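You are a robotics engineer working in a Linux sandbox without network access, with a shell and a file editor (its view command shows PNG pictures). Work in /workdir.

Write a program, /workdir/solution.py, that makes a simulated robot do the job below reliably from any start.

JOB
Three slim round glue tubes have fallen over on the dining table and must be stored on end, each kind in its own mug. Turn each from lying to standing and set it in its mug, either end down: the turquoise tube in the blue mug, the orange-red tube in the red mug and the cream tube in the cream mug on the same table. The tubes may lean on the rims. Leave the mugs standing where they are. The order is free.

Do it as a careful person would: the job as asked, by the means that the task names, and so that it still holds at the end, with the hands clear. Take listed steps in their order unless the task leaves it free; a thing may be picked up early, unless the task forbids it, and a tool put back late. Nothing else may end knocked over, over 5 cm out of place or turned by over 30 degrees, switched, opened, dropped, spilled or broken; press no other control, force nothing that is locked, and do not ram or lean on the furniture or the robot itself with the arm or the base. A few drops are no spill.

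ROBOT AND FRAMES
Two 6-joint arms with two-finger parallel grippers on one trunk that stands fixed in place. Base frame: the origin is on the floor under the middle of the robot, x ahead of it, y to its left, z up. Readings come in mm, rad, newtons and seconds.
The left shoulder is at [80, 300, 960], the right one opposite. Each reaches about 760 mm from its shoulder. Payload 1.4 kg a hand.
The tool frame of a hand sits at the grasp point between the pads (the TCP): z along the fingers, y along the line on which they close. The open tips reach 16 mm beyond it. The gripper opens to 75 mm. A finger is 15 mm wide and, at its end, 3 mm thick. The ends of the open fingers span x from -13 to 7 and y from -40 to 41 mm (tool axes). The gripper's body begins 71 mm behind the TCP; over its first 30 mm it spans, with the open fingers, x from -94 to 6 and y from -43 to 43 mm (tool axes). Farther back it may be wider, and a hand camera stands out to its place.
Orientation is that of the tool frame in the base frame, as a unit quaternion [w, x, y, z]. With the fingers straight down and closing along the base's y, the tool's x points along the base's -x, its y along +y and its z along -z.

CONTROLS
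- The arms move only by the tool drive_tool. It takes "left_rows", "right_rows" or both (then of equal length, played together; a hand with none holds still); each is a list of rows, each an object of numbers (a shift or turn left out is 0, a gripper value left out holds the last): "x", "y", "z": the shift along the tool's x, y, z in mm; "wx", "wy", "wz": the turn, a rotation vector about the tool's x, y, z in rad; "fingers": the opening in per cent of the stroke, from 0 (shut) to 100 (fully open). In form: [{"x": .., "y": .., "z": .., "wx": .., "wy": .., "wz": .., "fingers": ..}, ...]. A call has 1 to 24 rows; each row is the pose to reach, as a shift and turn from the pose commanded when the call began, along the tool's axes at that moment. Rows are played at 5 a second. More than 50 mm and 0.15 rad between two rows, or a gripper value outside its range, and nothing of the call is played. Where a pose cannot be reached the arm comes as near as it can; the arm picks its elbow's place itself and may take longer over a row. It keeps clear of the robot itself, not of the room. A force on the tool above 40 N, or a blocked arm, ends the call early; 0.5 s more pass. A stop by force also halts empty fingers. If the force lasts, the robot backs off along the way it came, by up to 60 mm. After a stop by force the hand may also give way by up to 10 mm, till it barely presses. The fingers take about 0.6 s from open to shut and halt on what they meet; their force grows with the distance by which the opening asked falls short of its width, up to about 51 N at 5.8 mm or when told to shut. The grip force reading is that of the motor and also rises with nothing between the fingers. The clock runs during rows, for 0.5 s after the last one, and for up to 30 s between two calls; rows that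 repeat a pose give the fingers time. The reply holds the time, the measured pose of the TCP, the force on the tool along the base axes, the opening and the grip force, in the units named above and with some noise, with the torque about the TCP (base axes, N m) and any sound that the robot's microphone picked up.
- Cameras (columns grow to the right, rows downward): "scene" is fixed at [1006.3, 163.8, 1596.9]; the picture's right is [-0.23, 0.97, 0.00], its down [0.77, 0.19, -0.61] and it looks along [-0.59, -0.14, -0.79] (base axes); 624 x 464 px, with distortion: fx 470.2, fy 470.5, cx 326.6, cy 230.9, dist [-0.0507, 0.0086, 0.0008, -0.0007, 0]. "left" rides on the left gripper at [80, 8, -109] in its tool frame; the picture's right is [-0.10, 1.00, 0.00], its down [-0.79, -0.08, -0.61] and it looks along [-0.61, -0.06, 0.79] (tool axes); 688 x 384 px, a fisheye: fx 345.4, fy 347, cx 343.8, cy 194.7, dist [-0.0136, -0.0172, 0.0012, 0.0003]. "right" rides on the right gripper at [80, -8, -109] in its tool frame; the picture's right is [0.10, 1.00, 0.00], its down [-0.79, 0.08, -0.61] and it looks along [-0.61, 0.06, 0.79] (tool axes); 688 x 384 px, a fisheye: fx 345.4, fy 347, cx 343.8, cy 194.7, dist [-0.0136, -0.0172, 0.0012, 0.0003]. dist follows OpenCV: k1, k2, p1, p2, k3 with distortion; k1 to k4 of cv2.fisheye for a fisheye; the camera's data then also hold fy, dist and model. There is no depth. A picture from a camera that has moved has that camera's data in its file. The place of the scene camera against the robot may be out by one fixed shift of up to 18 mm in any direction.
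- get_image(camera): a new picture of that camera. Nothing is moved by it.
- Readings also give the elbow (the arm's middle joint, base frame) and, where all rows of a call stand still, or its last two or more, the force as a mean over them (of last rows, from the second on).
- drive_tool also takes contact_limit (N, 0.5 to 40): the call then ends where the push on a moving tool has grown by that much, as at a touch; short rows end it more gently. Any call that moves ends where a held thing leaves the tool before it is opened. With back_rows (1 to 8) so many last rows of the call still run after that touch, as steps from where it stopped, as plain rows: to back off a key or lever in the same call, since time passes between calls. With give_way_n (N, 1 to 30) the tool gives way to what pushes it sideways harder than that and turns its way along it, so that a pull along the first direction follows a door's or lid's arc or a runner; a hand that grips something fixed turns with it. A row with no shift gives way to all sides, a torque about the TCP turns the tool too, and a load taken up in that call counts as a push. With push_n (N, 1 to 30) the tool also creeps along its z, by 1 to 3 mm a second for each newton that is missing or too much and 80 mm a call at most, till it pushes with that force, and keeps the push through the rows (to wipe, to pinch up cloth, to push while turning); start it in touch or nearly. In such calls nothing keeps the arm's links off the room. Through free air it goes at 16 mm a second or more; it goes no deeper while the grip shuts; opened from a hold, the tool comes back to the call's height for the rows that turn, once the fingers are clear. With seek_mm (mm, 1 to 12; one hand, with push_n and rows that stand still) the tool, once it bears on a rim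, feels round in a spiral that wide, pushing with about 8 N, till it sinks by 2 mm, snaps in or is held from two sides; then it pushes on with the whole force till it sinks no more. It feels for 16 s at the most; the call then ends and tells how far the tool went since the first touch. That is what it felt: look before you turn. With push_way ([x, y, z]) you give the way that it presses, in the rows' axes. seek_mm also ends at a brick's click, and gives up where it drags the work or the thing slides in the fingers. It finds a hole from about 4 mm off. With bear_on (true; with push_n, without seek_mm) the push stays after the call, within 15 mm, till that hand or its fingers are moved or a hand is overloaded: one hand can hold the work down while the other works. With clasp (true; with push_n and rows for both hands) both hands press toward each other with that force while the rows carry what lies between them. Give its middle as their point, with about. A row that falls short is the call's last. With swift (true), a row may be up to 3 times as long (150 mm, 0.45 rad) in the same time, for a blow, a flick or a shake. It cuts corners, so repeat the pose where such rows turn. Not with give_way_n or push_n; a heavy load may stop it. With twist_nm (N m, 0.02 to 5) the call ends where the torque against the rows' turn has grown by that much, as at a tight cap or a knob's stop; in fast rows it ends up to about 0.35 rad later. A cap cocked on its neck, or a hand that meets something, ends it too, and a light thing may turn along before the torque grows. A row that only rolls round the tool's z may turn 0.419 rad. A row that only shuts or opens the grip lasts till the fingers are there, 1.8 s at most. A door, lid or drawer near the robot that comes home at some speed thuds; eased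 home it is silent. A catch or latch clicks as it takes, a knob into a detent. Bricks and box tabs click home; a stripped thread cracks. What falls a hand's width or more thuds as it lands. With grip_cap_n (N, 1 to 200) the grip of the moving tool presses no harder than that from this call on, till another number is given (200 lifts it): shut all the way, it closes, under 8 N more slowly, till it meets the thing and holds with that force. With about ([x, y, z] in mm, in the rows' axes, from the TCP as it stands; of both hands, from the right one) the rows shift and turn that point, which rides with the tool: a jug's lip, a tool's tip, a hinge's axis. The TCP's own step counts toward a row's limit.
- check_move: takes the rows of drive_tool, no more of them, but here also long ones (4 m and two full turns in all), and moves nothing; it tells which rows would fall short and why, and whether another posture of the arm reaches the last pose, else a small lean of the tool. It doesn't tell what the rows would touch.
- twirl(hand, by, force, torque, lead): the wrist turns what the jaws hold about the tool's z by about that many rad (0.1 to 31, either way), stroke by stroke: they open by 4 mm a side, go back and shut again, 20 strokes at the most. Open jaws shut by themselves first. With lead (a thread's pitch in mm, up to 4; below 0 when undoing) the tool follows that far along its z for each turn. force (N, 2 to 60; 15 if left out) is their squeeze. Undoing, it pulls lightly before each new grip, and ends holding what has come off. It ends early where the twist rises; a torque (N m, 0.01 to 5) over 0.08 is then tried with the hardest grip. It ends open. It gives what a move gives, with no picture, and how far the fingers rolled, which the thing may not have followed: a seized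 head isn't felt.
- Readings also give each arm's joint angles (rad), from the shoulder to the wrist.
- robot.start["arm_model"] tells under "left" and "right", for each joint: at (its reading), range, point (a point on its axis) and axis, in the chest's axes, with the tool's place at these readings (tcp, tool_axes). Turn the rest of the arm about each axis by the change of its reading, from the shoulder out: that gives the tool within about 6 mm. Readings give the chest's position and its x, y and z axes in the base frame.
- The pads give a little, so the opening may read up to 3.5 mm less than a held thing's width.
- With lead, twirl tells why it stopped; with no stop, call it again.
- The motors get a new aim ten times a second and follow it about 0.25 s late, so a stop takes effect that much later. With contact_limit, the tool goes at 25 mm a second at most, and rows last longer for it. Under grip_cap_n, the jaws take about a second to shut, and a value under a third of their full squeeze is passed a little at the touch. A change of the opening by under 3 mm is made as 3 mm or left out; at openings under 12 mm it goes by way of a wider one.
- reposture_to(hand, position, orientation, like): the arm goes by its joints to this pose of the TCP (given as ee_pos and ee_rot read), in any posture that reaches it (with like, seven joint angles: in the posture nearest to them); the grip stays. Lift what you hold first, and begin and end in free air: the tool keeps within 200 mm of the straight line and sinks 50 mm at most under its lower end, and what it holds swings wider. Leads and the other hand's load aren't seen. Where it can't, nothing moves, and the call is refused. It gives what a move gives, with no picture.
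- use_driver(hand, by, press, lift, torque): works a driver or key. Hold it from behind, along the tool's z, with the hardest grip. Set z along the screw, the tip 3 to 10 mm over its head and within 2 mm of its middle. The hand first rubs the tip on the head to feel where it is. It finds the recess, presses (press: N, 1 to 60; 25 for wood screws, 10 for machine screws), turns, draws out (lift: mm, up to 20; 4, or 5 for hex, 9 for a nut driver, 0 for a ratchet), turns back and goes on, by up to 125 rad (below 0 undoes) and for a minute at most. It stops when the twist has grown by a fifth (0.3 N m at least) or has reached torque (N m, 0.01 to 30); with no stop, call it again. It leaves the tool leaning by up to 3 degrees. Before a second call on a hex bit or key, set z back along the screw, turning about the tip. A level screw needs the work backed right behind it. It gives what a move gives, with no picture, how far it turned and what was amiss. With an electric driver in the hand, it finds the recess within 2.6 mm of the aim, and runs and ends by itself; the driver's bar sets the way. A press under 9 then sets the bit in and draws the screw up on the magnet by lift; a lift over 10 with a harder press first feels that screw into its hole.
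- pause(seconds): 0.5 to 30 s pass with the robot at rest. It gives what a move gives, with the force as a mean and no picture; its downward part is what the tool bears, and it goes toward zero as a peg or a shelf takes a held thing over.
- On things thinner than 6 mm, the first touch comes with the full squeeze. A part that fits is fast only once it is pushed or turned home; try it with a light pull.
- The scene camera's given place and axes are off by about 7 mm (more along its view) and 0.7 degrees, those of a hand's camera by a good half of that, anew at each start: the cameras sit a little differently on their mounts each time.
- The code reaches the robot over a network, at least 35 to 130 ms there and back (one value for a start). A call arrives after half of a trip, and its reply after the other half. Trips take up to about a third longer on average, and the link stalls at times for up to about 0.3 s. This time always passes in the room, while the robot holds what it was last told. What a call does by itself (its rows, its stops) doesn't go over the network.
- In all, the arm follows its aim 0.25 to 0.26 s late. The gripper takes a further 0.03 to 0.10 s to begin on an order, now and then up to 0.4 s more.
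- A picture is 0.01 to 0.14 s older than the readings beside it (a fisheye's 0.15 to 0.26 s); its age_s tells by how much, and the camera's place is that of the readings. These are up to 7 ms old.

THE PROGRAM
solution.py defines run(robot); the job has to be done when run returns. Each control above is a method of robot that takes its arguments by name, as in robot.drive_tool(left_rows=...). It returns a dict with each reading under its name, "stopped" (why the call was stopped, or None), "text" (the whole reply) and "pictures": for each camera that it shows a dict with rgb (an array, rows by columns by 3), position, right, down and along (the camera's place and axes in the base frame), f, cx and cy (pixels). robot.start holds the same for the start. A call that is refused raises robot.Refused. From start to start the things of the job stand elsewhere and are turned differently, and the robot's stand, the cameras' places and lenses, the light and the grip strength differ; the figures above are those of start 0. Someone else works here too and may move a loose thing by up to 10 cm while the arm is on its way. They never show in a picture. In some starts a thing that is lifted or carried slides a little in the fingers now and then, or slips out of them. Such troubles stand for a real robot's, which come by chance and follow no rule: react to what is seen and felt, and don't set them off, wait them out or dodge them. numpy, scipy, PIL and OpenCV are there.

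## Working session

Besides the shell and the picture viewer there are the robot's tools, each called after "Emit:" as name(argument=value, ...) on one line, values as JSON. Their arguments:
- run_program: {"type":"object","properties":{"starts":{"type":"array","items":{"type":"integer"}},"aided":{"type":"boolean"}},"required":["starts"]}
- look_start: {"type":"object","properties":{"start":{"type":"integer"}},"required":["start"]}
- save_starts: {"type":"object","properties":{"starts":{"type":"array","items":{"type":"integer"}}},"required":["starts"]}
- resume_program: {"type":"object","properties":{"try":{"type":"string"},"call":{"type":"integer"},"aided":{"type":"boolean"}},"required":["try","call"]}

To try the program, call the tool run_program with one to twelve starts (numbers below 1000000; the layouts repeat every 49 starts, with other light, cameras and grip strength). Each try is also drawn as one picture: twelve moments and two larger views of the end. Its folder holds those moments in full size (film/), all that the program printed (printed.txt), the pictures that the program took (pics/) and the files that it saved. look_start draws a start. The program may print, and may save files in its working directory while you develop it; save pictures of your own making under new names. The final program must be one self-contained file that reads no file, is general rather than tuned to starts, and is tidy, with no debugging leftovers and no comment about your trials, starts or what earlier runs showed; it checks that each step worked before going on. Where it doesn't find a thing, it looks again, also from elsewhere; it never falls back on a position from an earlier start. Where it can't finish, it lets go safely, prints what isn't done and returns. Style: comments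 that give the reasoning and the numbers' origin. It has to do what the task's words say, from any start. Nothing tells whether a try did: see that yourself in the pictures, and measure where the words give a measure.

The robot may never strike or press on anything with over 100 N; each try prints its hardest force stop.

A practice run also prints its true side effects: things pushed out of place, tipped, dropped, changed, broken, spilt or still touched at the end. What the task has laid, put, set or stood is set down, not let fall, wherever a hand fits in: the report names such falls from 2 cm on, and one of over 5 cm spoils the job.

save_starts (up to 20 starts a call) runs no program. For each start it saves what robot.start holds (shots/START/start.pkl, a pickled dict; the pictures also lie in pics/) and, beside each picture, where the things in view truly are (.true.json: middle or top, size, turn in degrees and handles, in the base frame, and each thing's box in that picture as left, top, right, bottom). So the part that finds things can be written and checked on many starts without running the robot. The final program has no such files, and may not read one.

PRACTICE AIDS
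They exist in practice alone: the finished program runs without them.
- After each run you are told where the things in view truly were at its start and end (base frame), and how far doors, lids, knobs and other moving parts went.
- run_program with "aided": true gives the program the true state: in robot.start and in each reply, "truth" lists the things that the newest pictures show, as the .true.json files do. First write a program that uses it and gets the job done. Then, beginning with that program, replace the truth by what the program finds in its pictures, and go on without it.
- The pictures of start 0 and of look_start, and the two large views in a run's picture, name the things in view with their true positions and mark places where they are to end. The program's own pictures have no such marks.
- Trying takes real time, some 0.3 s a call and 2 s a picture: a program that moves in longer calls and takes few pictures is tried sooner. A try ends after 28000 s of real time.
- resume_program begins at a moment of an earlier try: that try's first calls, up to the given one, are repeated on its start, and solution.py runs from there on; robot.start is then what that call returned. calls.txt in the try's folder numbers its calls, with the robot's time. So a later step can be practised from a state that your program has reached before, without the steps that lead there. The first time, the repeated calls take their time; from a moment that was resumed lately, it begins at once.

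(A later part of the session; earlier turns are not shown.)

```bash
cd /workdir && ls && wc -l src/*.py solution.py && cat build.sh && sed -n 1,260p solution.py
```

```text
assist.py
build.sh
c_find_old.py
cal.pkl
cam.py
dbg.py
ds.py
e1.py
e2.py
ed.py
ev.py
ev0.pkl
ev1.pkl
explib.py
feas.py
feat0.pkl
feat1.pkl
good_v1.py
kin.py
lg.py
mc0.pkl
mc0.txt
mc1.pkl
mc1.txt
montage.py
mv.py
o0
o1
o1.txt
pics
replay.py
runs
shots
solution.py
src
src_v2
start0
t1.py
t10.py
t11.py
t12.py
t2.py
t3.py
t4.py
t5.py
t6.py
t7.py
t8.py
t9.py
t_cal.py
t_col.py
t_crop.py
t_find.py
t_held.py
t_ik.py
t_lk.py
t_mc.py
t_mcv.py
t_plan.py
t_reg.py
t_shape.py
t_slip.py
t_take.py
t_v.py
t_watch.py
v
viz.py
w.sh
w0.pkl
w1.pkl
   100 src/a_head.py
   237 src/b_cam.py
   288 src/c_find.py
   290 src/d_arm.py
   156 src/e_plan.py
    70 src/f_eyes.py
   332 src/g_job.py
  1473 solution.py
  2946 total
#!/bin/sh
# usage: build.sh [extra files appended for practice]
cd /workdir && cat src/[a-g]_*.py "$@" > solution.py && python -c "import solution"
"""Stands three lying glue tubes on end, each in its own mug.

The soft arms lie some degrees off their readings, so all that has to be exact is seen:

1. The hands draw back, and mugs and tubes are found by fitting their shapes and colours to the
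   pictures of all three cameras, which the pattern of the table cloth ties into one frame.
2. One hand takes a last look at a tube, feels for the table, and grips the tube near one end.
   A tube that lies badly for that is first laid somewhere better.
3. The wrist pitches up, so that the tube hangs over its mug. The free hand's camera and the scene
   camera measure it against the rim; it is centred, lowered till the mug bears it, and let go.
4. All is looked at afresh after each tube and after any trouble, such as a slip or a moved thing.
   The job ends when each tube has been seen to stand in its mug.

Lengths are in mm and angles in rad, in the base frame unless it says otherwise.
"""

import collections
import contextlib
import copy
import itertools

import cv2
import numpy as np
from scipy.optimize import least_squares
from scipy.spatial import Delaunay
from scipy.spatial.transform import Rotation

MUG_OF = {"turquoise tube": "blue mug", "orange-red tube": "red mug", "cream tube": "cream mug"}

# The things' sizes, as measured: the height of the table top; the mugs' outer and inner radius, and
# how far their handles reach from the axis; the heights of their rims and of their floors.
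TABLE = 760.0
TUBE_LENGTH, TUBE_RADIUS = 150.0, 14.0
MUG_RADIUS, MUG_BORE, MUG_HANDLE = 39.0, 35.0, 78.0
RIM, MUG_FLOOR = TABLE + 94.0, TABLE + 9.0
UP = np.array([0.0, 0.0, 1.0])


class Trouble(Exception):
    """A step did not work; the hands are cleared and the table is looked at afresh."""


class Slip(Trouble):
    """A tube has left the fingers. That says nothing against the plan."""


def norm(v):
    return np.sqrt(np.einsum("...i,...i", v, v))


def unit(v):
    return v / (norm(v)[..., None] + 1e-12)


def rotate(matrix, v):
    return np.einsum("...ij,...j->...i", matrix, v)


def turn(vector):
    """Rotation matrices of rotation vectors."""
    angle = norm(vector)[..., None, None] + 1e-12
    cross = np.cross(np.eye(3), vector[..., None, :]) / angle
    return np.eye(3) + np.sin(angle) * cross + (1 - np.cos(angle)) * cross @ cross


def turn_between(a, b):
    """Rotation vector, in base axes, that takes the frame a to the frame b."""
    return Rotation.from_matrix(b @ a.T).as_rotvec()


def heading(angle):
    """The level direction at this angle from the base's x."""
    return np.stack([np.cos(angle), np.sin(angle), np.zeros_like(angle)], -1)


def frame(x, y):
    """Axes with this x, and with their y as near to the given one as can be."""
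    z = unit(np.cross(x, y))
    return np.stack(np.broadcast_arrays(x, np.cross(z, x), z), -1)


def pairs(first, second):
    """Each of the first values with each of the second, as two rows."""
    return np.reshape(np.meshgrid(first, second), (2, -1))


def climb(score, start, spread, rounds=7, size=150):
    """The best parameters near the start, and their score: draws at random, then about the best draws."""
    draw = np.random.default_rng(0)
    best = middle = np.array(start, float)
    cover = np.diag(np.square(spread))
    for _ in range(rounds):
        steps = draw.standard_normal((size, len(best))) @ np.linalg.cholesky(cover).T
        tries = np.vstack([best, middle, middle + steps])
        values = score(tries)
        order = np.argsort(-values)
        best, value, good = tries[order[0]], values[order[0]], tries[order[:size // 8]]
        cover = 0.15 * cover + 0.85 * (good - middle).T @ (good - middle) / len(good)
        middle = good.mean(0)
    return best, value


# Pictures, and how they are brought into one frame
# -------------------------------------------------


def sample(image, pixels):
    """Values of an image at an array of pixel places; zero outside of it."""
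    flat = pixels.reshape(-1, 2).astype(np.float32)
    padded = np.pad(flat, ((0, 256 - len(flat) % 256), (0, 0))).reshape(-1, 256, 2)
    values = cv2.remap(image, padded, None, cv2.INTER_LINEAR).reshape(-1, *image.shape[2:])
    return values[:len(flat)].reshape(pixels.shape[:-1] + image.shape[2:])


def blur(image, sigma):
    return cv2.GaussianBlur(image, (0, 0), sigma)


class View:
    """A picture with the lens and the place of the camera that took it."""

    def __init__(self, picture):
        self.rgb = np.asarray(picture["rgb"], np.float32)
        self.place = np.array(picture["position"], float)
        axes = np.column_stack([picture["right"], picture["down"], picture["along"]])
        self.axes = Rotation.from_matrix(axes).as_matrix()
        self.focal = np.array([picture["f"], picture.get("fy", picture["f"])])
        self.centre = np.array([picture["cx"], picture["cy"]])
        self.dist = np.array(picture.get("dist", np.zeros(5)), float)
        self.fisheye = picture.get("model") == "fisheye"
        self.pivot = self.place
        # How far each pixel sees before the robot is in the way. A fisheye is dark
        # beyond about 1 rad from its axis.
        self.depth = np.full(self.rgb.shape[:2], 5000, np.float32)
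        if self.fisheye:
            rows, columns = np.indices(self.depth.shape)
            self.depth[np.hypot(columns - self.centre[0], rows - self.centre[1]) > 0.96 * self.focal[0]] = 0

    def moved(self, change):
        """The same picture with its camera shifted and turned about the pivot."""
        other, spin = copy.copy(self), turn(change[3:])
        other.pivot = self.pivot + change[:3]
        other.place = other.pivot + spin @ (self.place - self.pivot)
        other.axes = spin @ self.axes
        return other

    def project(self, points):
        """Pixels of points, by OpenCV's lens models; points far outside the picture are kept out of it."""
        x, y, z = np.moveaxis(((points - self.place) @ self.axes).astype(np.float32), -1, 0)
        k = self.dist.astype(np.float32)
        if self.fisheye:
            r = np.hypot(x, y) + 1e-6
            t = np.minimum(np.arctan2(r, z), 1.4)
            s = t * t
            scale = t * (1 + s * (k[0] + s * (k[1] + s * (k[2] + s * k[3])))) / r
            u, v = x * scale, y * scale
        else:
            z = np.maximum(z, 0.5 * np.hypot(x, y) + 1e-6)
            x, y = x / z, y / z
            s = x * x + y * y
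            scale = 1 + s * (k[0] + s * (k[1] + s * k[4]))
            u = x * scale + 2 * k[2] * x * y + k[3] * (s + 2 * x * x)
            v = y * scale + 2 * k[3] * x * y + k[2] * (s + 2 * y * y)
        return np.stack([u * self.focal[0] + self.centre[0], v * self.focal[1] + self.centre[1]], -1)

    def on_table(self, rays):
        """Where rays, given in the camera's axes, meet the table top."""
        way = rays @ self.axes.T
        return self.place + way * ((TABLE - self.place[2]) / np.minimum(way[:, 2:], -0.05))

    def sees(self, points, pixels=None):
        pixels = self.project(points) if pixels is None else pixels
        return sample(self.depth, pixels) > norm(points - self.place)

    def hide_balls(self, centres, radii):
        """Marks what lies behind these balls as out of sight."""
        ranges = norm(centres - self.place)
        ahead = (centres - self.place) @ self.axes[:, 2] > 0.3 * ranges
        pixels, sizes = self.project(centres).round().astype(int), 1.1 * self.focal[0] * radii / ranges
        cover = np.full_like(self.depth, 5000)
        for i in np.argsort(-ranges):
            if ahead[i]:
                cv2.circle(cover, pixels[i].tolist(), int(round(sizes[i])), float(ranges[i]), -1)
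        self.depth = np.minimum(self.depth, cover)

    def hide_mug(self, middle):
        wall = MUG_RADIUS * heading(np.linspace(0, 2 * np.pi, 40, endpoint=False)) + np.append(middle[:2], 0)
        wall = (wall + np.arange(TABLE + 4, RIM, 6)[:, None, None] * UP).reshape(-1, 3)
        self.hide_balls(wall, np.full(len(wall), 4.5))

    def hide_solid(self, corners):
        """Hides the convex solid with these corners; its edges bend in a fisheye."""
        share = np.linspace(0, 1, 6)[:, None, None, None]
        pixels = self.project(corners[:, None] * share + corners[None] * (1 - share))
        cv2.fillConvexPoly(self.depth, cv2.convexHull(pixels.reshape(-1, 2).astype(np.int32)), 0)

    def develop(self, white):
        """Works out the colours, against the cloth's white, and the edges."""
        self.white = white
        log = np.log(blur(self.rgb, 0.7) / white + 0.06).astype(np.float32)
        # Brightness, red against green, green against blue: as logarithms, the last
        # two stay the same in light and shade.
        self.colour = np.dstack([log.mean(-1), log[..., 0] - log[..., 1], log[..., 1] - log[..., 2]])
        weighted = self.colour * np.float32([1.0, 1.0, 1.5])
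        dx, dy = (cv2.Sobel(weighted, -1, *order, scale=1 / 8) for order in ((1, 0), (0, 1)))
        xx, yy, xy = (dx * dx).sum(-1), (dy * dy).sum(-1), (dx * dy).sum(-1)
        # Each edge as the doubled angle of its gradient, with a length near 1 on its crest
        # however faint it is; 0.015 a pixel is about the grain.
        strongest = cv2.dilate(xx + yy, np.ones((3, 3))) + 0.015 ** 2
        self.edges = np.dstack([xx - yy, 2 * xy]) / strongest[..., None]
        self.soft_edges = 1.5 * blur(self.edges, 2.0 if self.fisheye else 1.2)

    def outline(self, points, tangents, edges):
        """From -1 to 1: how well an edge runs along each tangent; and whether it is in sight."""
        pixels = self.project(points)
        dx, dy = np.moveaxis(self.project(points + tangents) - pixels, -1, 0)
        found = sample(edges, pixels)
        fit = (found[..., 0] * (dy * dy - dx * dx) - found[..., 1] * 2 * dx * dy) / (dx * dx + dy * dy + 1e-9)
        return fit, self.sees(points, pixels)

    def tint(self, points, image):
        """What a map of this picture holds at each point; and whether that is in sight."""
        pixels = self.project(points)
        return sample(image, pixels), self.sees(points, pixels)


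FEWEST_MATCHES = 15  # A homography takes four; so many don't agree by chance.
# The table top from the robot's shelf to beyond its reach, in steps of about a pixel of the scene camera.
MAP_STEP = 2.0
MAP = np.stack(np.meshgrid(np.arange(150, 950, MAP_STEP), np.arange(-450, 500, MAP_STEP),
                           [TABLE], indexing="ij"), -1)[:, :, 0]


def cloth_white(view):
    """The white of the cloth: of all on the table, it is the brightest in blue."""
    spots = MAP[::3, ::3]
    values = sample(blur(view.rgb, 0.7), view.project(spots))[view.sees(spots)]
    values = values[values.max(1) < 252]
    low, high = np.percentile(values[:, 2], [85, 97])
    return np.median(values[(values[:, 2] >= low) & (values[:, 2] <= high)], 0)


def carried_white(scene, view):
    """The same white in another picture, from the part of the table that both show."""
    spots = MAP[::4, ::4].reshape(-1, 3)
    spots = spots[scene.sees(spots) & view.sees(spots) & (unit(view.place - spots)[:, 2] > 0.4)]
    if len(spots) < 100:
        return np.percentile(view.rgb[view.depth > 0].mean(-1), 90) * np.ones(3)
    theirs, ours = (sample(blur(v.rgb, 2), v.project(spots)) + 1 for v in (scene, view))
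    bright = theirs[:, 1] > np.median(theirs[:, 1])
    return scene.white * np.median(ours[bright] / theirs[bright], 0)


def pattern_map(view):
    """The table top as seen from above, in contrasts that don't depend on the light."""
    pixels = view.project(MAP)
    flat = blur(sample(np.log(blur(view.rgb, 1.0 if view.fisheye else 0.3) + 12), pixels), 0.7)
    seen = view.sees(MAP, pixels) & (unit(view.place - MAP)[..., 2] > 0.35)
    return flat - cv2.blur(flat, (19, 19)), seen
```

```bash
cd /workdir && sed -n 260,630p solution.py
```

```text
def peak(three):
    """Where the parabola through three values has its top, from the middle one."""
    return 0.5 * (three[2] - three[0]) / max(2 * three[1] - three[0] - three[2], 1e-6)


def match_pattern(scene, scene_map, view, reach):
    """Pairs of rays, each in its camera's axes, from this view and the scene's to the same spots of the cloth."""
    (ours, ours_seen), (theirs, theirs_seen) = pattern_map(view), scene_map
    half, reach = 13, int(reach / MAP_STEP)  # A patch of 54 mm holds a few leaves of the pattern.
    box = np.ones((2 * half + 1, 2 * half + 1), np.uint8)
    usable = cv2.erode(ours_seen.astype(np.uint8), box, borderValue=0) & theirs_seen
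    usable &= cv2.blur((ours ** 2).sum(-1), box.shape) > 0.08 ** 2
    theirs = np.pad(theirs, ((reach, reach), (reach, reach), (0, 0)))
    spots = np.argwhere(usable[::10, ::10]) * 10
    matches = []
    for i, j in spots[::len(spots) // 200 + 1]:
        patch = ours[i - half:i + half + 1, j - half:j + half + 1]
        window = theirs[i - half:i + half + 2 * reach + 1, j - half:j + half + 2 * reach + 1]
        fit = cv2.matchTemplate(window, patch, cv2.TM_CCOEFF_NORMED)
        a, b = np.unravel_index(fit.argmax(), fit.shape)
        if fit[a, b] > 0.55 and 0 < min(a, b) and max(a, b) < 2 * reach:
            shift = [a - reach + peak(fit[a - 1:a + 2, b]), b - reach + peak(fit[a, b - 1:b + 2]), 0]
            matches.append([MAP[i, j], MAP[i, j] + MAP_STEP * np.array(shift)])
    if len(matches) < FEWEST_MATCHES:
        return []
    # Two maps of one plane differ by a homography; what stands on the table drops out.
    matches = np.array(matches)
    mapping, good = cv2.findHomography(matches[:, 0, :2], matches[:, 1, :2], cv2.RANSAC, 3.0)
    if mapping is None or good.sum() < FEWEST_MATCHES:
        return []
    return np.stack([unit(matches[good[:, 0] > 0, i] - v.place) @ v.axes for i, v in enumerate((view, scene))], 1)


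def match_widely(scene, scene_map, view, reach):
    """The same for a camera that may be aimed off by more than the reach covers."""
    best = []
    for tilt in ((0, 0), (1, 0), (-1, 0), (0, 1), (0, -1)):
        if len(best) < 3 * FEWEST_MATCHES:
            aimed = view.moved(np.append(np.zeros(3), 0.1 * view.axes[:, :2] @ tilt))
            best = max(best, match_pattern(scene, scene_map, aimed, reach), key=len)
    return best


# How far each camera may be off its given pose, as a shift and a turn: the scene camera by 18 and 7 mm
# and 0.7 degrees at most, a hand's by some mm and 2 to 6 degrees.
SCENE_DOUBT = np.array([12, 12, 12, 0.01, 0.01, 0.01])
HAND_DOUBT = np.array([5, 5, 5, 0.05, 0.05, 0.05])


def align(scene, views, scene_too=False, reaches=(60, 12)):
    """Changes of pose with which all pictures show the cloth in the same place, and the spots matched.

    Each round matches within its reach from where the last one left off. A view that can't be
    matched gets None for its change.
    """
    doubt = np.concatenate([SCENE_DOUBT * (1 if scene_too else 1e-4)] + [HAND_DOUBT] * len(views))
    change = np.zeros(len(doubt))

    def posed(x):
        return [v.moved(c) for v, c in zip([scene] + views, (x * doubt).reshape(-1, 6))]

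    def misfit(x):
        top, *rest = posed(x)
        gaps = [(v.on_table(m[:, 0]) - top.on_table(m[:, 1]))[:, :2].ravel() / 2.0
                for v, m in zip(rest, matches) if len(m)]
        return np.concatenate(gaps + [x])

    for reach in reaches:
        top, *rest = posed(change)
        scene_map = pattern_map(top) if scene_too else scene.pattern
        match = match_widely if reach == reaches[0] else match_pattern
        matches = [match(top, scene_map, v, reach) for v in rest]
        change = least_squares(misfit, change, max_nfev=12).x
    scene_change, *changes = (change * doubt).reshape(-1, 6)
    spots = [scene.moved(scene_change).on_table(m[:, 1])[:, :2] for m in matches if len(m)]
    return scene_change, [c if len(m) else None for c, m in zip(changes, matches)], spots


# Finding the things
# ------------------


def near(value, middle, width):
    return np.exp(-0.5 * ((value - middle) / width) ** 2)


def above(value, low, high):
    """A ramp from 0 at low to 1 at high."""
    return np.clip((value - low) / (high - low), 0, 1)


def likeness(view, name):
    """From 0 to 1 for each pixel: how much it has the colour that the name begins with.

    The figures are the things' colours against the cloth's white (see View.develop), with
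    margins for light and shade.
    """
    light, red, yellow = np.moveaxis(view.colour, -1, 0)
    if name.startswith("turquoise"):
        return above(-red, 0.25, 0.5) * near(yellow, 0.02, 0.15)
    if name.startswith(("orange-red", "red")):
        return above(red, 0.25, 0.5) * near(yellow, 0.2, 0.22)
    if name.startswith("blue"):
        return above(-yellow, 0.02, 0.14) * above(-red, -0.15, -0.03)
    if name.startswith("cream"):
        # In shade it takes on the warm light thrown back by the room. Lit from the front it
        # is the brightest thing there is, and overexposed it loses its tint.
        shade = np.clip(-light, -0.3, 0.6)
        tint = near(red, 0.025 + 0.09 * shade, 0.06) * near(yellow, 0.07 + 0.11 * shade, 0.11)
        return np.maximum(tint * above(light, -1.2, -0.6), above(view.rgb.min(-1), 215, 235))
    return near(red, 0.04, 0.06) * near(yellow, 0.1, 0.1) * above(light, -1.9, -1.4)  # A mug's lining.


def average(value, seen):
    """Mean over the last axis of what is in sight; it fades when under half of it is."""
    return (value * seen).sum(-1) / np.maximum(seen.sum(-1), 0.5 * seen.shape[-1])


def rating(value, seen):
    return average(value, seen), seen.mean(-1)


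class Clues:
    """What one picture says for the named thing, at any number of poses at once.

    A rating is a score, up to 1, and the share of the thing that is in sight. A soft rating
    takes fewer points on blurred maps: it is for coarse searches.
    """

    def __init__(self, view, name):
        self.view, self.name = view, name
        colour = likeness(view, name).astype(np.float32)
        self.maps = {False: (view.edges, colour), True: (view.soft_edges, blur(colour, 1.0))}

    def colour(self, points):
        return rating(*self.view.tint(points, self.maps[True][1]))


class TubeClues(Clues):
    def flanks(self, line, way, soft=True):
        """The weaker and the stronger of the two edges beside points on a tube's axis."""
        side = TUBE_RADIUS * unit(np.cross(way, line[:, :1] - self.view.place))
        return np.sort([average(*self.view.outline(line + s * side, way, self.maps[soft][0])) for s in (1, -1)], 0)

    def stands_out(self, inner, outer, colour):
        """How far the tube's colour ends between these points."""
        alike, seen = self.view.tint(outer, colour)
        if self.name.startswith("cream"):
            # The white of the cloth passes for cream too, but side by side the tube is 0.05 yellower.
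            own, other = (self.view.tint(points, self.view.colour)[0][..., 2] for points in (inner, outer))
            alike = alike * above(other - own, -0.035, -0.01)
        return average(1 - alike, seen)

    def rate(self, tip, way, length=TUBE_LENGTH, soft=False):
        """Rates a tube from one end over this length; the other end counts if that is all of it."""
        view, (edges, colour) = self.view, self.maps[soft]
        tip, way = tip[:, None], way[:, None]
        side = unit(np.cross(way, tip - view.place))
        front = np.cross(way, side)
        line = tip + np.linspace(9, length - 9, int(length / (25 if soft else 10)) + 1)[:, None] * way
        inner = [line + s * TUBE_RADIUS * side for s in (0.65, -0.65)]
        inside, seen = rating(*view.tint(np.concatenate(inner, 1), colour))
        beside = np.minimum(*(self.stands_out(points, 2.15 * points - 1.15 * line, colour) for points in inner))
        weak, strong = self.flanks(line, way, soft)
        # A tube is plain: no edge runs across it, as those of the cloth's pattern would.
        across, plain = view.outline(line, way, edges)
        arc = np.array([-0.5, 0.5] if soft else [-0.9, -0.45, 0, 0.45, 0.9])[:, None]
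        ends = []
        for end, out in [(tip, -way), (tip + length * way, way)][:1 + (length == TUBE_LENGTH)]:
            # The outline is the near half of an end that faces away, else the far half.
            # The ends are rounded off by about 1 mm.
            half = -front * np.sign(((view.place - end) * out).sum(-1, keepdims=True))
            edge = end - 0.5 * out + (TUBE_RADIUS - 1) * (np.cos(arc) * half + np.sin(arc) * side)
            sharp = average(*view.outline(edge, np.cos(arc) * side - np.sin(arc) * half, edges))
            filled = view.tint(edge - 5 * out, colour)[0].mean(-1)
            ends.append(filled * (0.5 * sharp + 0.5 * self.stands_out(edge - 5 * out, edge + 5 * out, colour)))
        # One straight edge is common on the cloth; two of them a tube's width apart, with ends, are not.
        shape = 0.3 * weak + 0.15 * strong + 0.2 * beside + 0.35 * np.mean(ends, 0)
        return inside * (0.1 + 0.9 * shape) - average(np.maximum(-across, 0), plain), seen


class MugClues(Clues):
    # The glaze of the rim against the grey-brown lining: bluer, redder or lighter, in steps
    # of about what is left of the difference on a rim under two pixels wide.
    RIM_CONTRAST = {"blue mug": (0, 0, -8), "red mug": (0, 7, 0), "cream mug": (4, 0, 0)}
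    # Points along the middle of the handle, from the mug's axis and over the table.
    HANDLE = np.array([[50, 81], [58, 80], [65, 77], [70, 68], [71, 58], [71, 48], [68, 39], [61, 32], [52, 27]])

    def __init__(self, view, name):
        super().__init__(view, name)
        self.mark = view.colour @ np.float32(self.RIM_CONTRAST[name])
        tube = next(tube for tube, mug in MUG_OF.items() if mug == name)
        self.content = np.maximum(likeness(view, "lining"), 0.8 * likeness(view, tube)).astype(np.float32)

    def wall(self, rim, shares, drops):
        """Points under the rim, at these shares of the way from the wall's front to its outlines."""
        towards = self.view.place - rim
        facing = np.arctan2(towards[..., 1], towards[..., 0])
        spread = np.arccos(np.minimum(MUG_RADIUS / norm(towards[..., :2]), 1))
        lines = [rim + MUG_RADIUS * heading(facing + share * spread) - np.outer(drops, UP) for share in shares]
        return np.concatenate(lines, 1)

    def glaze(self, rim):
        return self.colour(self.wall(rim[:, None], [0], [15, 50]))

    def rate(self, rim, soft=False):
        """Rates a mug by the middle of its rim: the ring and its edges, the outline, lining and glaze."""
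        view, (edges, colour) = self.view, self.maps[soft]
        rim, angles = rim[:, None], np.linspace(0, 2 * np.pi, 12 if soft else 32, endpoint=False)
        out, along, drops = heading(angles), heading(angles + np.pi / 2), np.linspace(12, 70, 3 if soft else 6)
        (top, seen), (within, _) = (view.tint(rim + radius * out, self.mark) for radius in (37, 30))
        # Dark leaves on the cloth make such rings too, but they are green.
        no_leaf = above(view.tint(rim + 29 * out, view.colour)[0][..., 1], -0.1, -0.02)
        ring = average(np.clip(top - within, -0.2, 1) * no_leaf, seen)
        bore, lip = (average(*view.outline(rim + radius * out, along, edges)) for radius in (MUG_BORE, MUG_RADIUS))
        sides = average(*view.outline(self.wall(rim, [1, -1], drops), UP, edges))
        content = average(*view.tint(rim + 24 * out[::2], self.content))
        glaze = average(*view.tint(self.wall(rim, [-0.6, 0, 0.6], drops[:-1]), colour))
        shape = 0.4 * ring + 0.25 * bore + 0.15 * lip + 0.2 * sides
        # A flat view shows little of the mouth, and counts for less.
        steep = above(unit(view.place - rim[:, 0])[:, 2], -0.1, 0.6)
        return shape * (0.5 + 0.5 * content) * np.minimum(0.1 + 1.3 * glaze, 1), seen.mean(-1) * steep

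    def handle(self, middle, angles):
        """Rates a handle at each heading, where it is seen past the mug and not against it."""
        view, (edges, colour) = self.view, self.maps[False]
        base = np.append(middle[:2], TABLE)
        points = base + self.HANDLE[:, :1] * heading(angles)[:, None] + self.HANDLE[:, 1:] * UP
        along, ray = unit(np.gradient(points, axis=1)), unit(points - view.place)
        side = 5 * unit(np.cross(along, ray))
        sides = np.mean([view.outline(points + s * side, along, edges)[0] for s in (1, -1)], 0)
        glaze, seen = view.tint(points, colour)
        axis = base + np.linspace(0, RIM - TABLE, 6)[:, None, None, None] * UP
        backed = norm(np.cross(axis - view.place, ray)).min(0) < MUG_RADIUS
        seen &= ~backed | (norm(points - view.place) < norm(axis - view.place).min(0))
        return rating(np.where(backed, 0.7 * sides, 0.25 + 0.75 * sides) * glaze, seen)


def pooled(ratings):
    """One score from those of several pictures, each as far as it has the thing in sight."""
    scores, seen = np.swapaxes(ratings, 0, 1)
    return (scores * seen ** 2).sum(0) / ((seen ** 2).sum(0) + 0.1)


def best_of(score, poses, spread):
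    """The best pose and its score: of many rough ones, the few best that lie apart are refined."""
    fits, values = [(np.zeros(len(spread)), -1.0)], score(poses, True) if len(poses) else []
    while len(poses) and len(fits) < 5:
        start = poses[values.argmax()]
        fits.append(climb(score, start, spread, 6, 25 * len(spread) + 25))
        far = norm((poses - start) / spread) > 5
        poses, values = poses[far], values[far]
    return max(fits, key=lambda fit: fit[1])


def grid(step, about=None, reach=None):
    """Places (x, y) all over the table, or within reach of one."""
    spots = MAP[::int(step / MAP_STEP), ::int(step / MAP_STEP), :2].reshape(-1, 2)
    return spots if about is None else spots[norm(spots - about[:2]) < reach]


def at_height(spots, height):
    return np.concatenate([spots[..., :2], np.full_like(spots[..., :1], height)], -1)


def lying(poses):
    """Middles and axes of tubes that lie on the table at (x, y, heading)."""
    return at_height(poses, TABLE + TUBE_RADIUS), heading(poses[..., 2])


def find_mug(views, name, about=None, reach=None):
    """The middle (x, y) of a mug, and its score."""
    clues = [MugClues(view, name) for view in views]
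    spots = grid(4, about, reach)
    spots = spots[pooled([clue.glaze(at_height(spots, RIM)) for clue in clues]) > 0.2]
    return best_of(lambda spots, soft=False: pooled([clue.rate(at_height(spots, RIM), soft) for clue in clues]),
                   spots, np.array([3.0, 3.0]))


def find_handle(views, name, middle):
    """The heading of a mug's handle; nan unless it is clear."""
    angles = np.radians(np.arange(0, 360, 4))
    scores = pooled([MugClues(view, name).handle(middle, angles) for view in views])
    best = scores.argmax()
    rival = scores[np.cos(angles - angles[best]) < 0.8].max()
    return angles[best] if scores[best] > max(0.2, rival + 0.1) else np.nan


def find_lying(views, name, about=None, reach=None):
    """The pose (x, y, heading) of a lying tube, and its score."""
    clues = [TubeClues(view, name) for view in views]

    def score(poses, soft=False):
        centre, way = lying(poses)
        return pooled([clue.rate(centre - TUBE_LENGTH / 2 * way, way, soft=soft) for clue in clues])

    # Cheap sieves first: the colour at the middle, then colour and flanks at three places.
    spots, angles = grid(6, about, reach), np.radians(np.arange(0, 180, 6))
    spots = spots[pooled([clue.colour(at_height(spots[:, None], TABLE + TUBE_RADIUS)) for clue in clues]) > 0.25]
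    poses = np.column_stack([np.repeat(spots, len(angles), 0), np.tile(angles, len(spots))])
    centre, way = lying(poses)
    line = centre[:, None] + np.array([-55, 0, 55])[:, None] * way[:, None]
    colours = np.array([clue.colour(line) for clue in clues])
    keep = pooled(colours) > 0.3
    flanks = pooled([(colour * clue.flanks(line[keep], way[keep, None])[0], seen)
                     for clue, (colour, seen) in zip(clues, colours[..., keep])])
    return best_of(score, poses[keep][np.argsort(-flanks)[:3000]], np.array([4, 4, 0.04]))


def refind(find, views, name, known, sure, reach=None):
    """Where a thing is, or None: it is looked for where it was, and then farther afield."""
    pose, score = (None, 0.0) if known is None else find(views, name, known, 20)
    if score < 1.2 * sure:
        # To be believed to have moved, it must show clearly better at the new place.
        other, better = find(views, name, known if reach else None, reach)
        if better > max(sure, score + 0.12):
            return other
    return pose if score > 0.75 * sure else None


def witnessed(clues, tip, way, length, lenient):
    """Whether two pictures show the tube just there, from directions some 25 degrees apart or more."""
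    rays = [unit(tip - clue.view.place) for clue in clues
            if np.multiply(*clue.rate(tip[None], way[None], length)) > 0.2 * lenient]
    return any(norm(a - b) > 0.44 * lenient for a, b in itertools.combinations(rays, 2))


def find_standing(views, name, middle, lenient=1.0):
    """The score of a tube that stands in the mug, and whether two pictures bear it out."""
    clues = [TubeClues(view, name) for view in views]
    play, shown = MUG_BORE - TUBE_RADIUS, TUBE_LENGTH - (RIM - MUG_FLOOR)

    def tube(offsets):
        """Its top and its direction, from where its axis crosses the mug's floor and its mouth."""
        foot, mouth = (at_height(middle[:2] + offsets[..., i:i + 2], z) for i, z in ((0, MUG_FLOOR), (2, RIM)))
        way = unit(foot - mouth)
        return foot - (TUBE_LENGTH + TUBE_RADIUS * norm(way[..., :2]))[..., None] * way, way

    def score(offsets, soft=False):
        beyond = np.maximum(norm(offsets.reshape(-1, 2, 2)) - play - 4, 0).sum(-1)
        return pooled([clue.rate(*tube(offsets), shown, soft) for clue in clues]) - 0.03 * beyond

    ways = heading(np.radians(np.arange(0, 360, 8)))[:, :2]
    offsets = np.vstack([np.hstack([foot * ways, mouth * ways]) for foot, mouth in ((-1, 1), (0, 1), (1, 1), (0, 0.4))])
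    offsets, value = best_of(score, play * offsets, np.array([5.0, 5.0, 3.0, 3.0]))
    return value, witnessed(clues, *tube(offsets), shown, lenient)


def find_held(views, name, foot, way, lenient=1.0):
    """The foot of a tube that hangs from a hand about here, and the direction down to it; or None."""
    clues = [TubeClues(view, name) for view in views]
    # A hand is up to 3 cm off its readings, and a tube may swing 15 degrees between the pads.
    doubt, shown = np.array([18, 18, 18, 0.12, 0.12]), 100

    def tube(changes):
        down = unit(way + at_height(changes[..., 3:], 0))
        return foot + changes[..., :3] + shown / 2 * (down - way), -down

    def score(changes, soft=False):
        return pooled([clue.rate(*tube(changes), shown, soft) for clue in clues]) - 0.008 * norm(changes / doubt) ** 2

    changes = np.random.default_rng(0).standard_normal((12000, 5)) * doubt
    tip, up = tube(best_of(score, changes, doubt / 3.5)[0])
    return (tip, -up) if witnessed(clues, tip, up, shown, lenient) else None


# The arms
# --------
```

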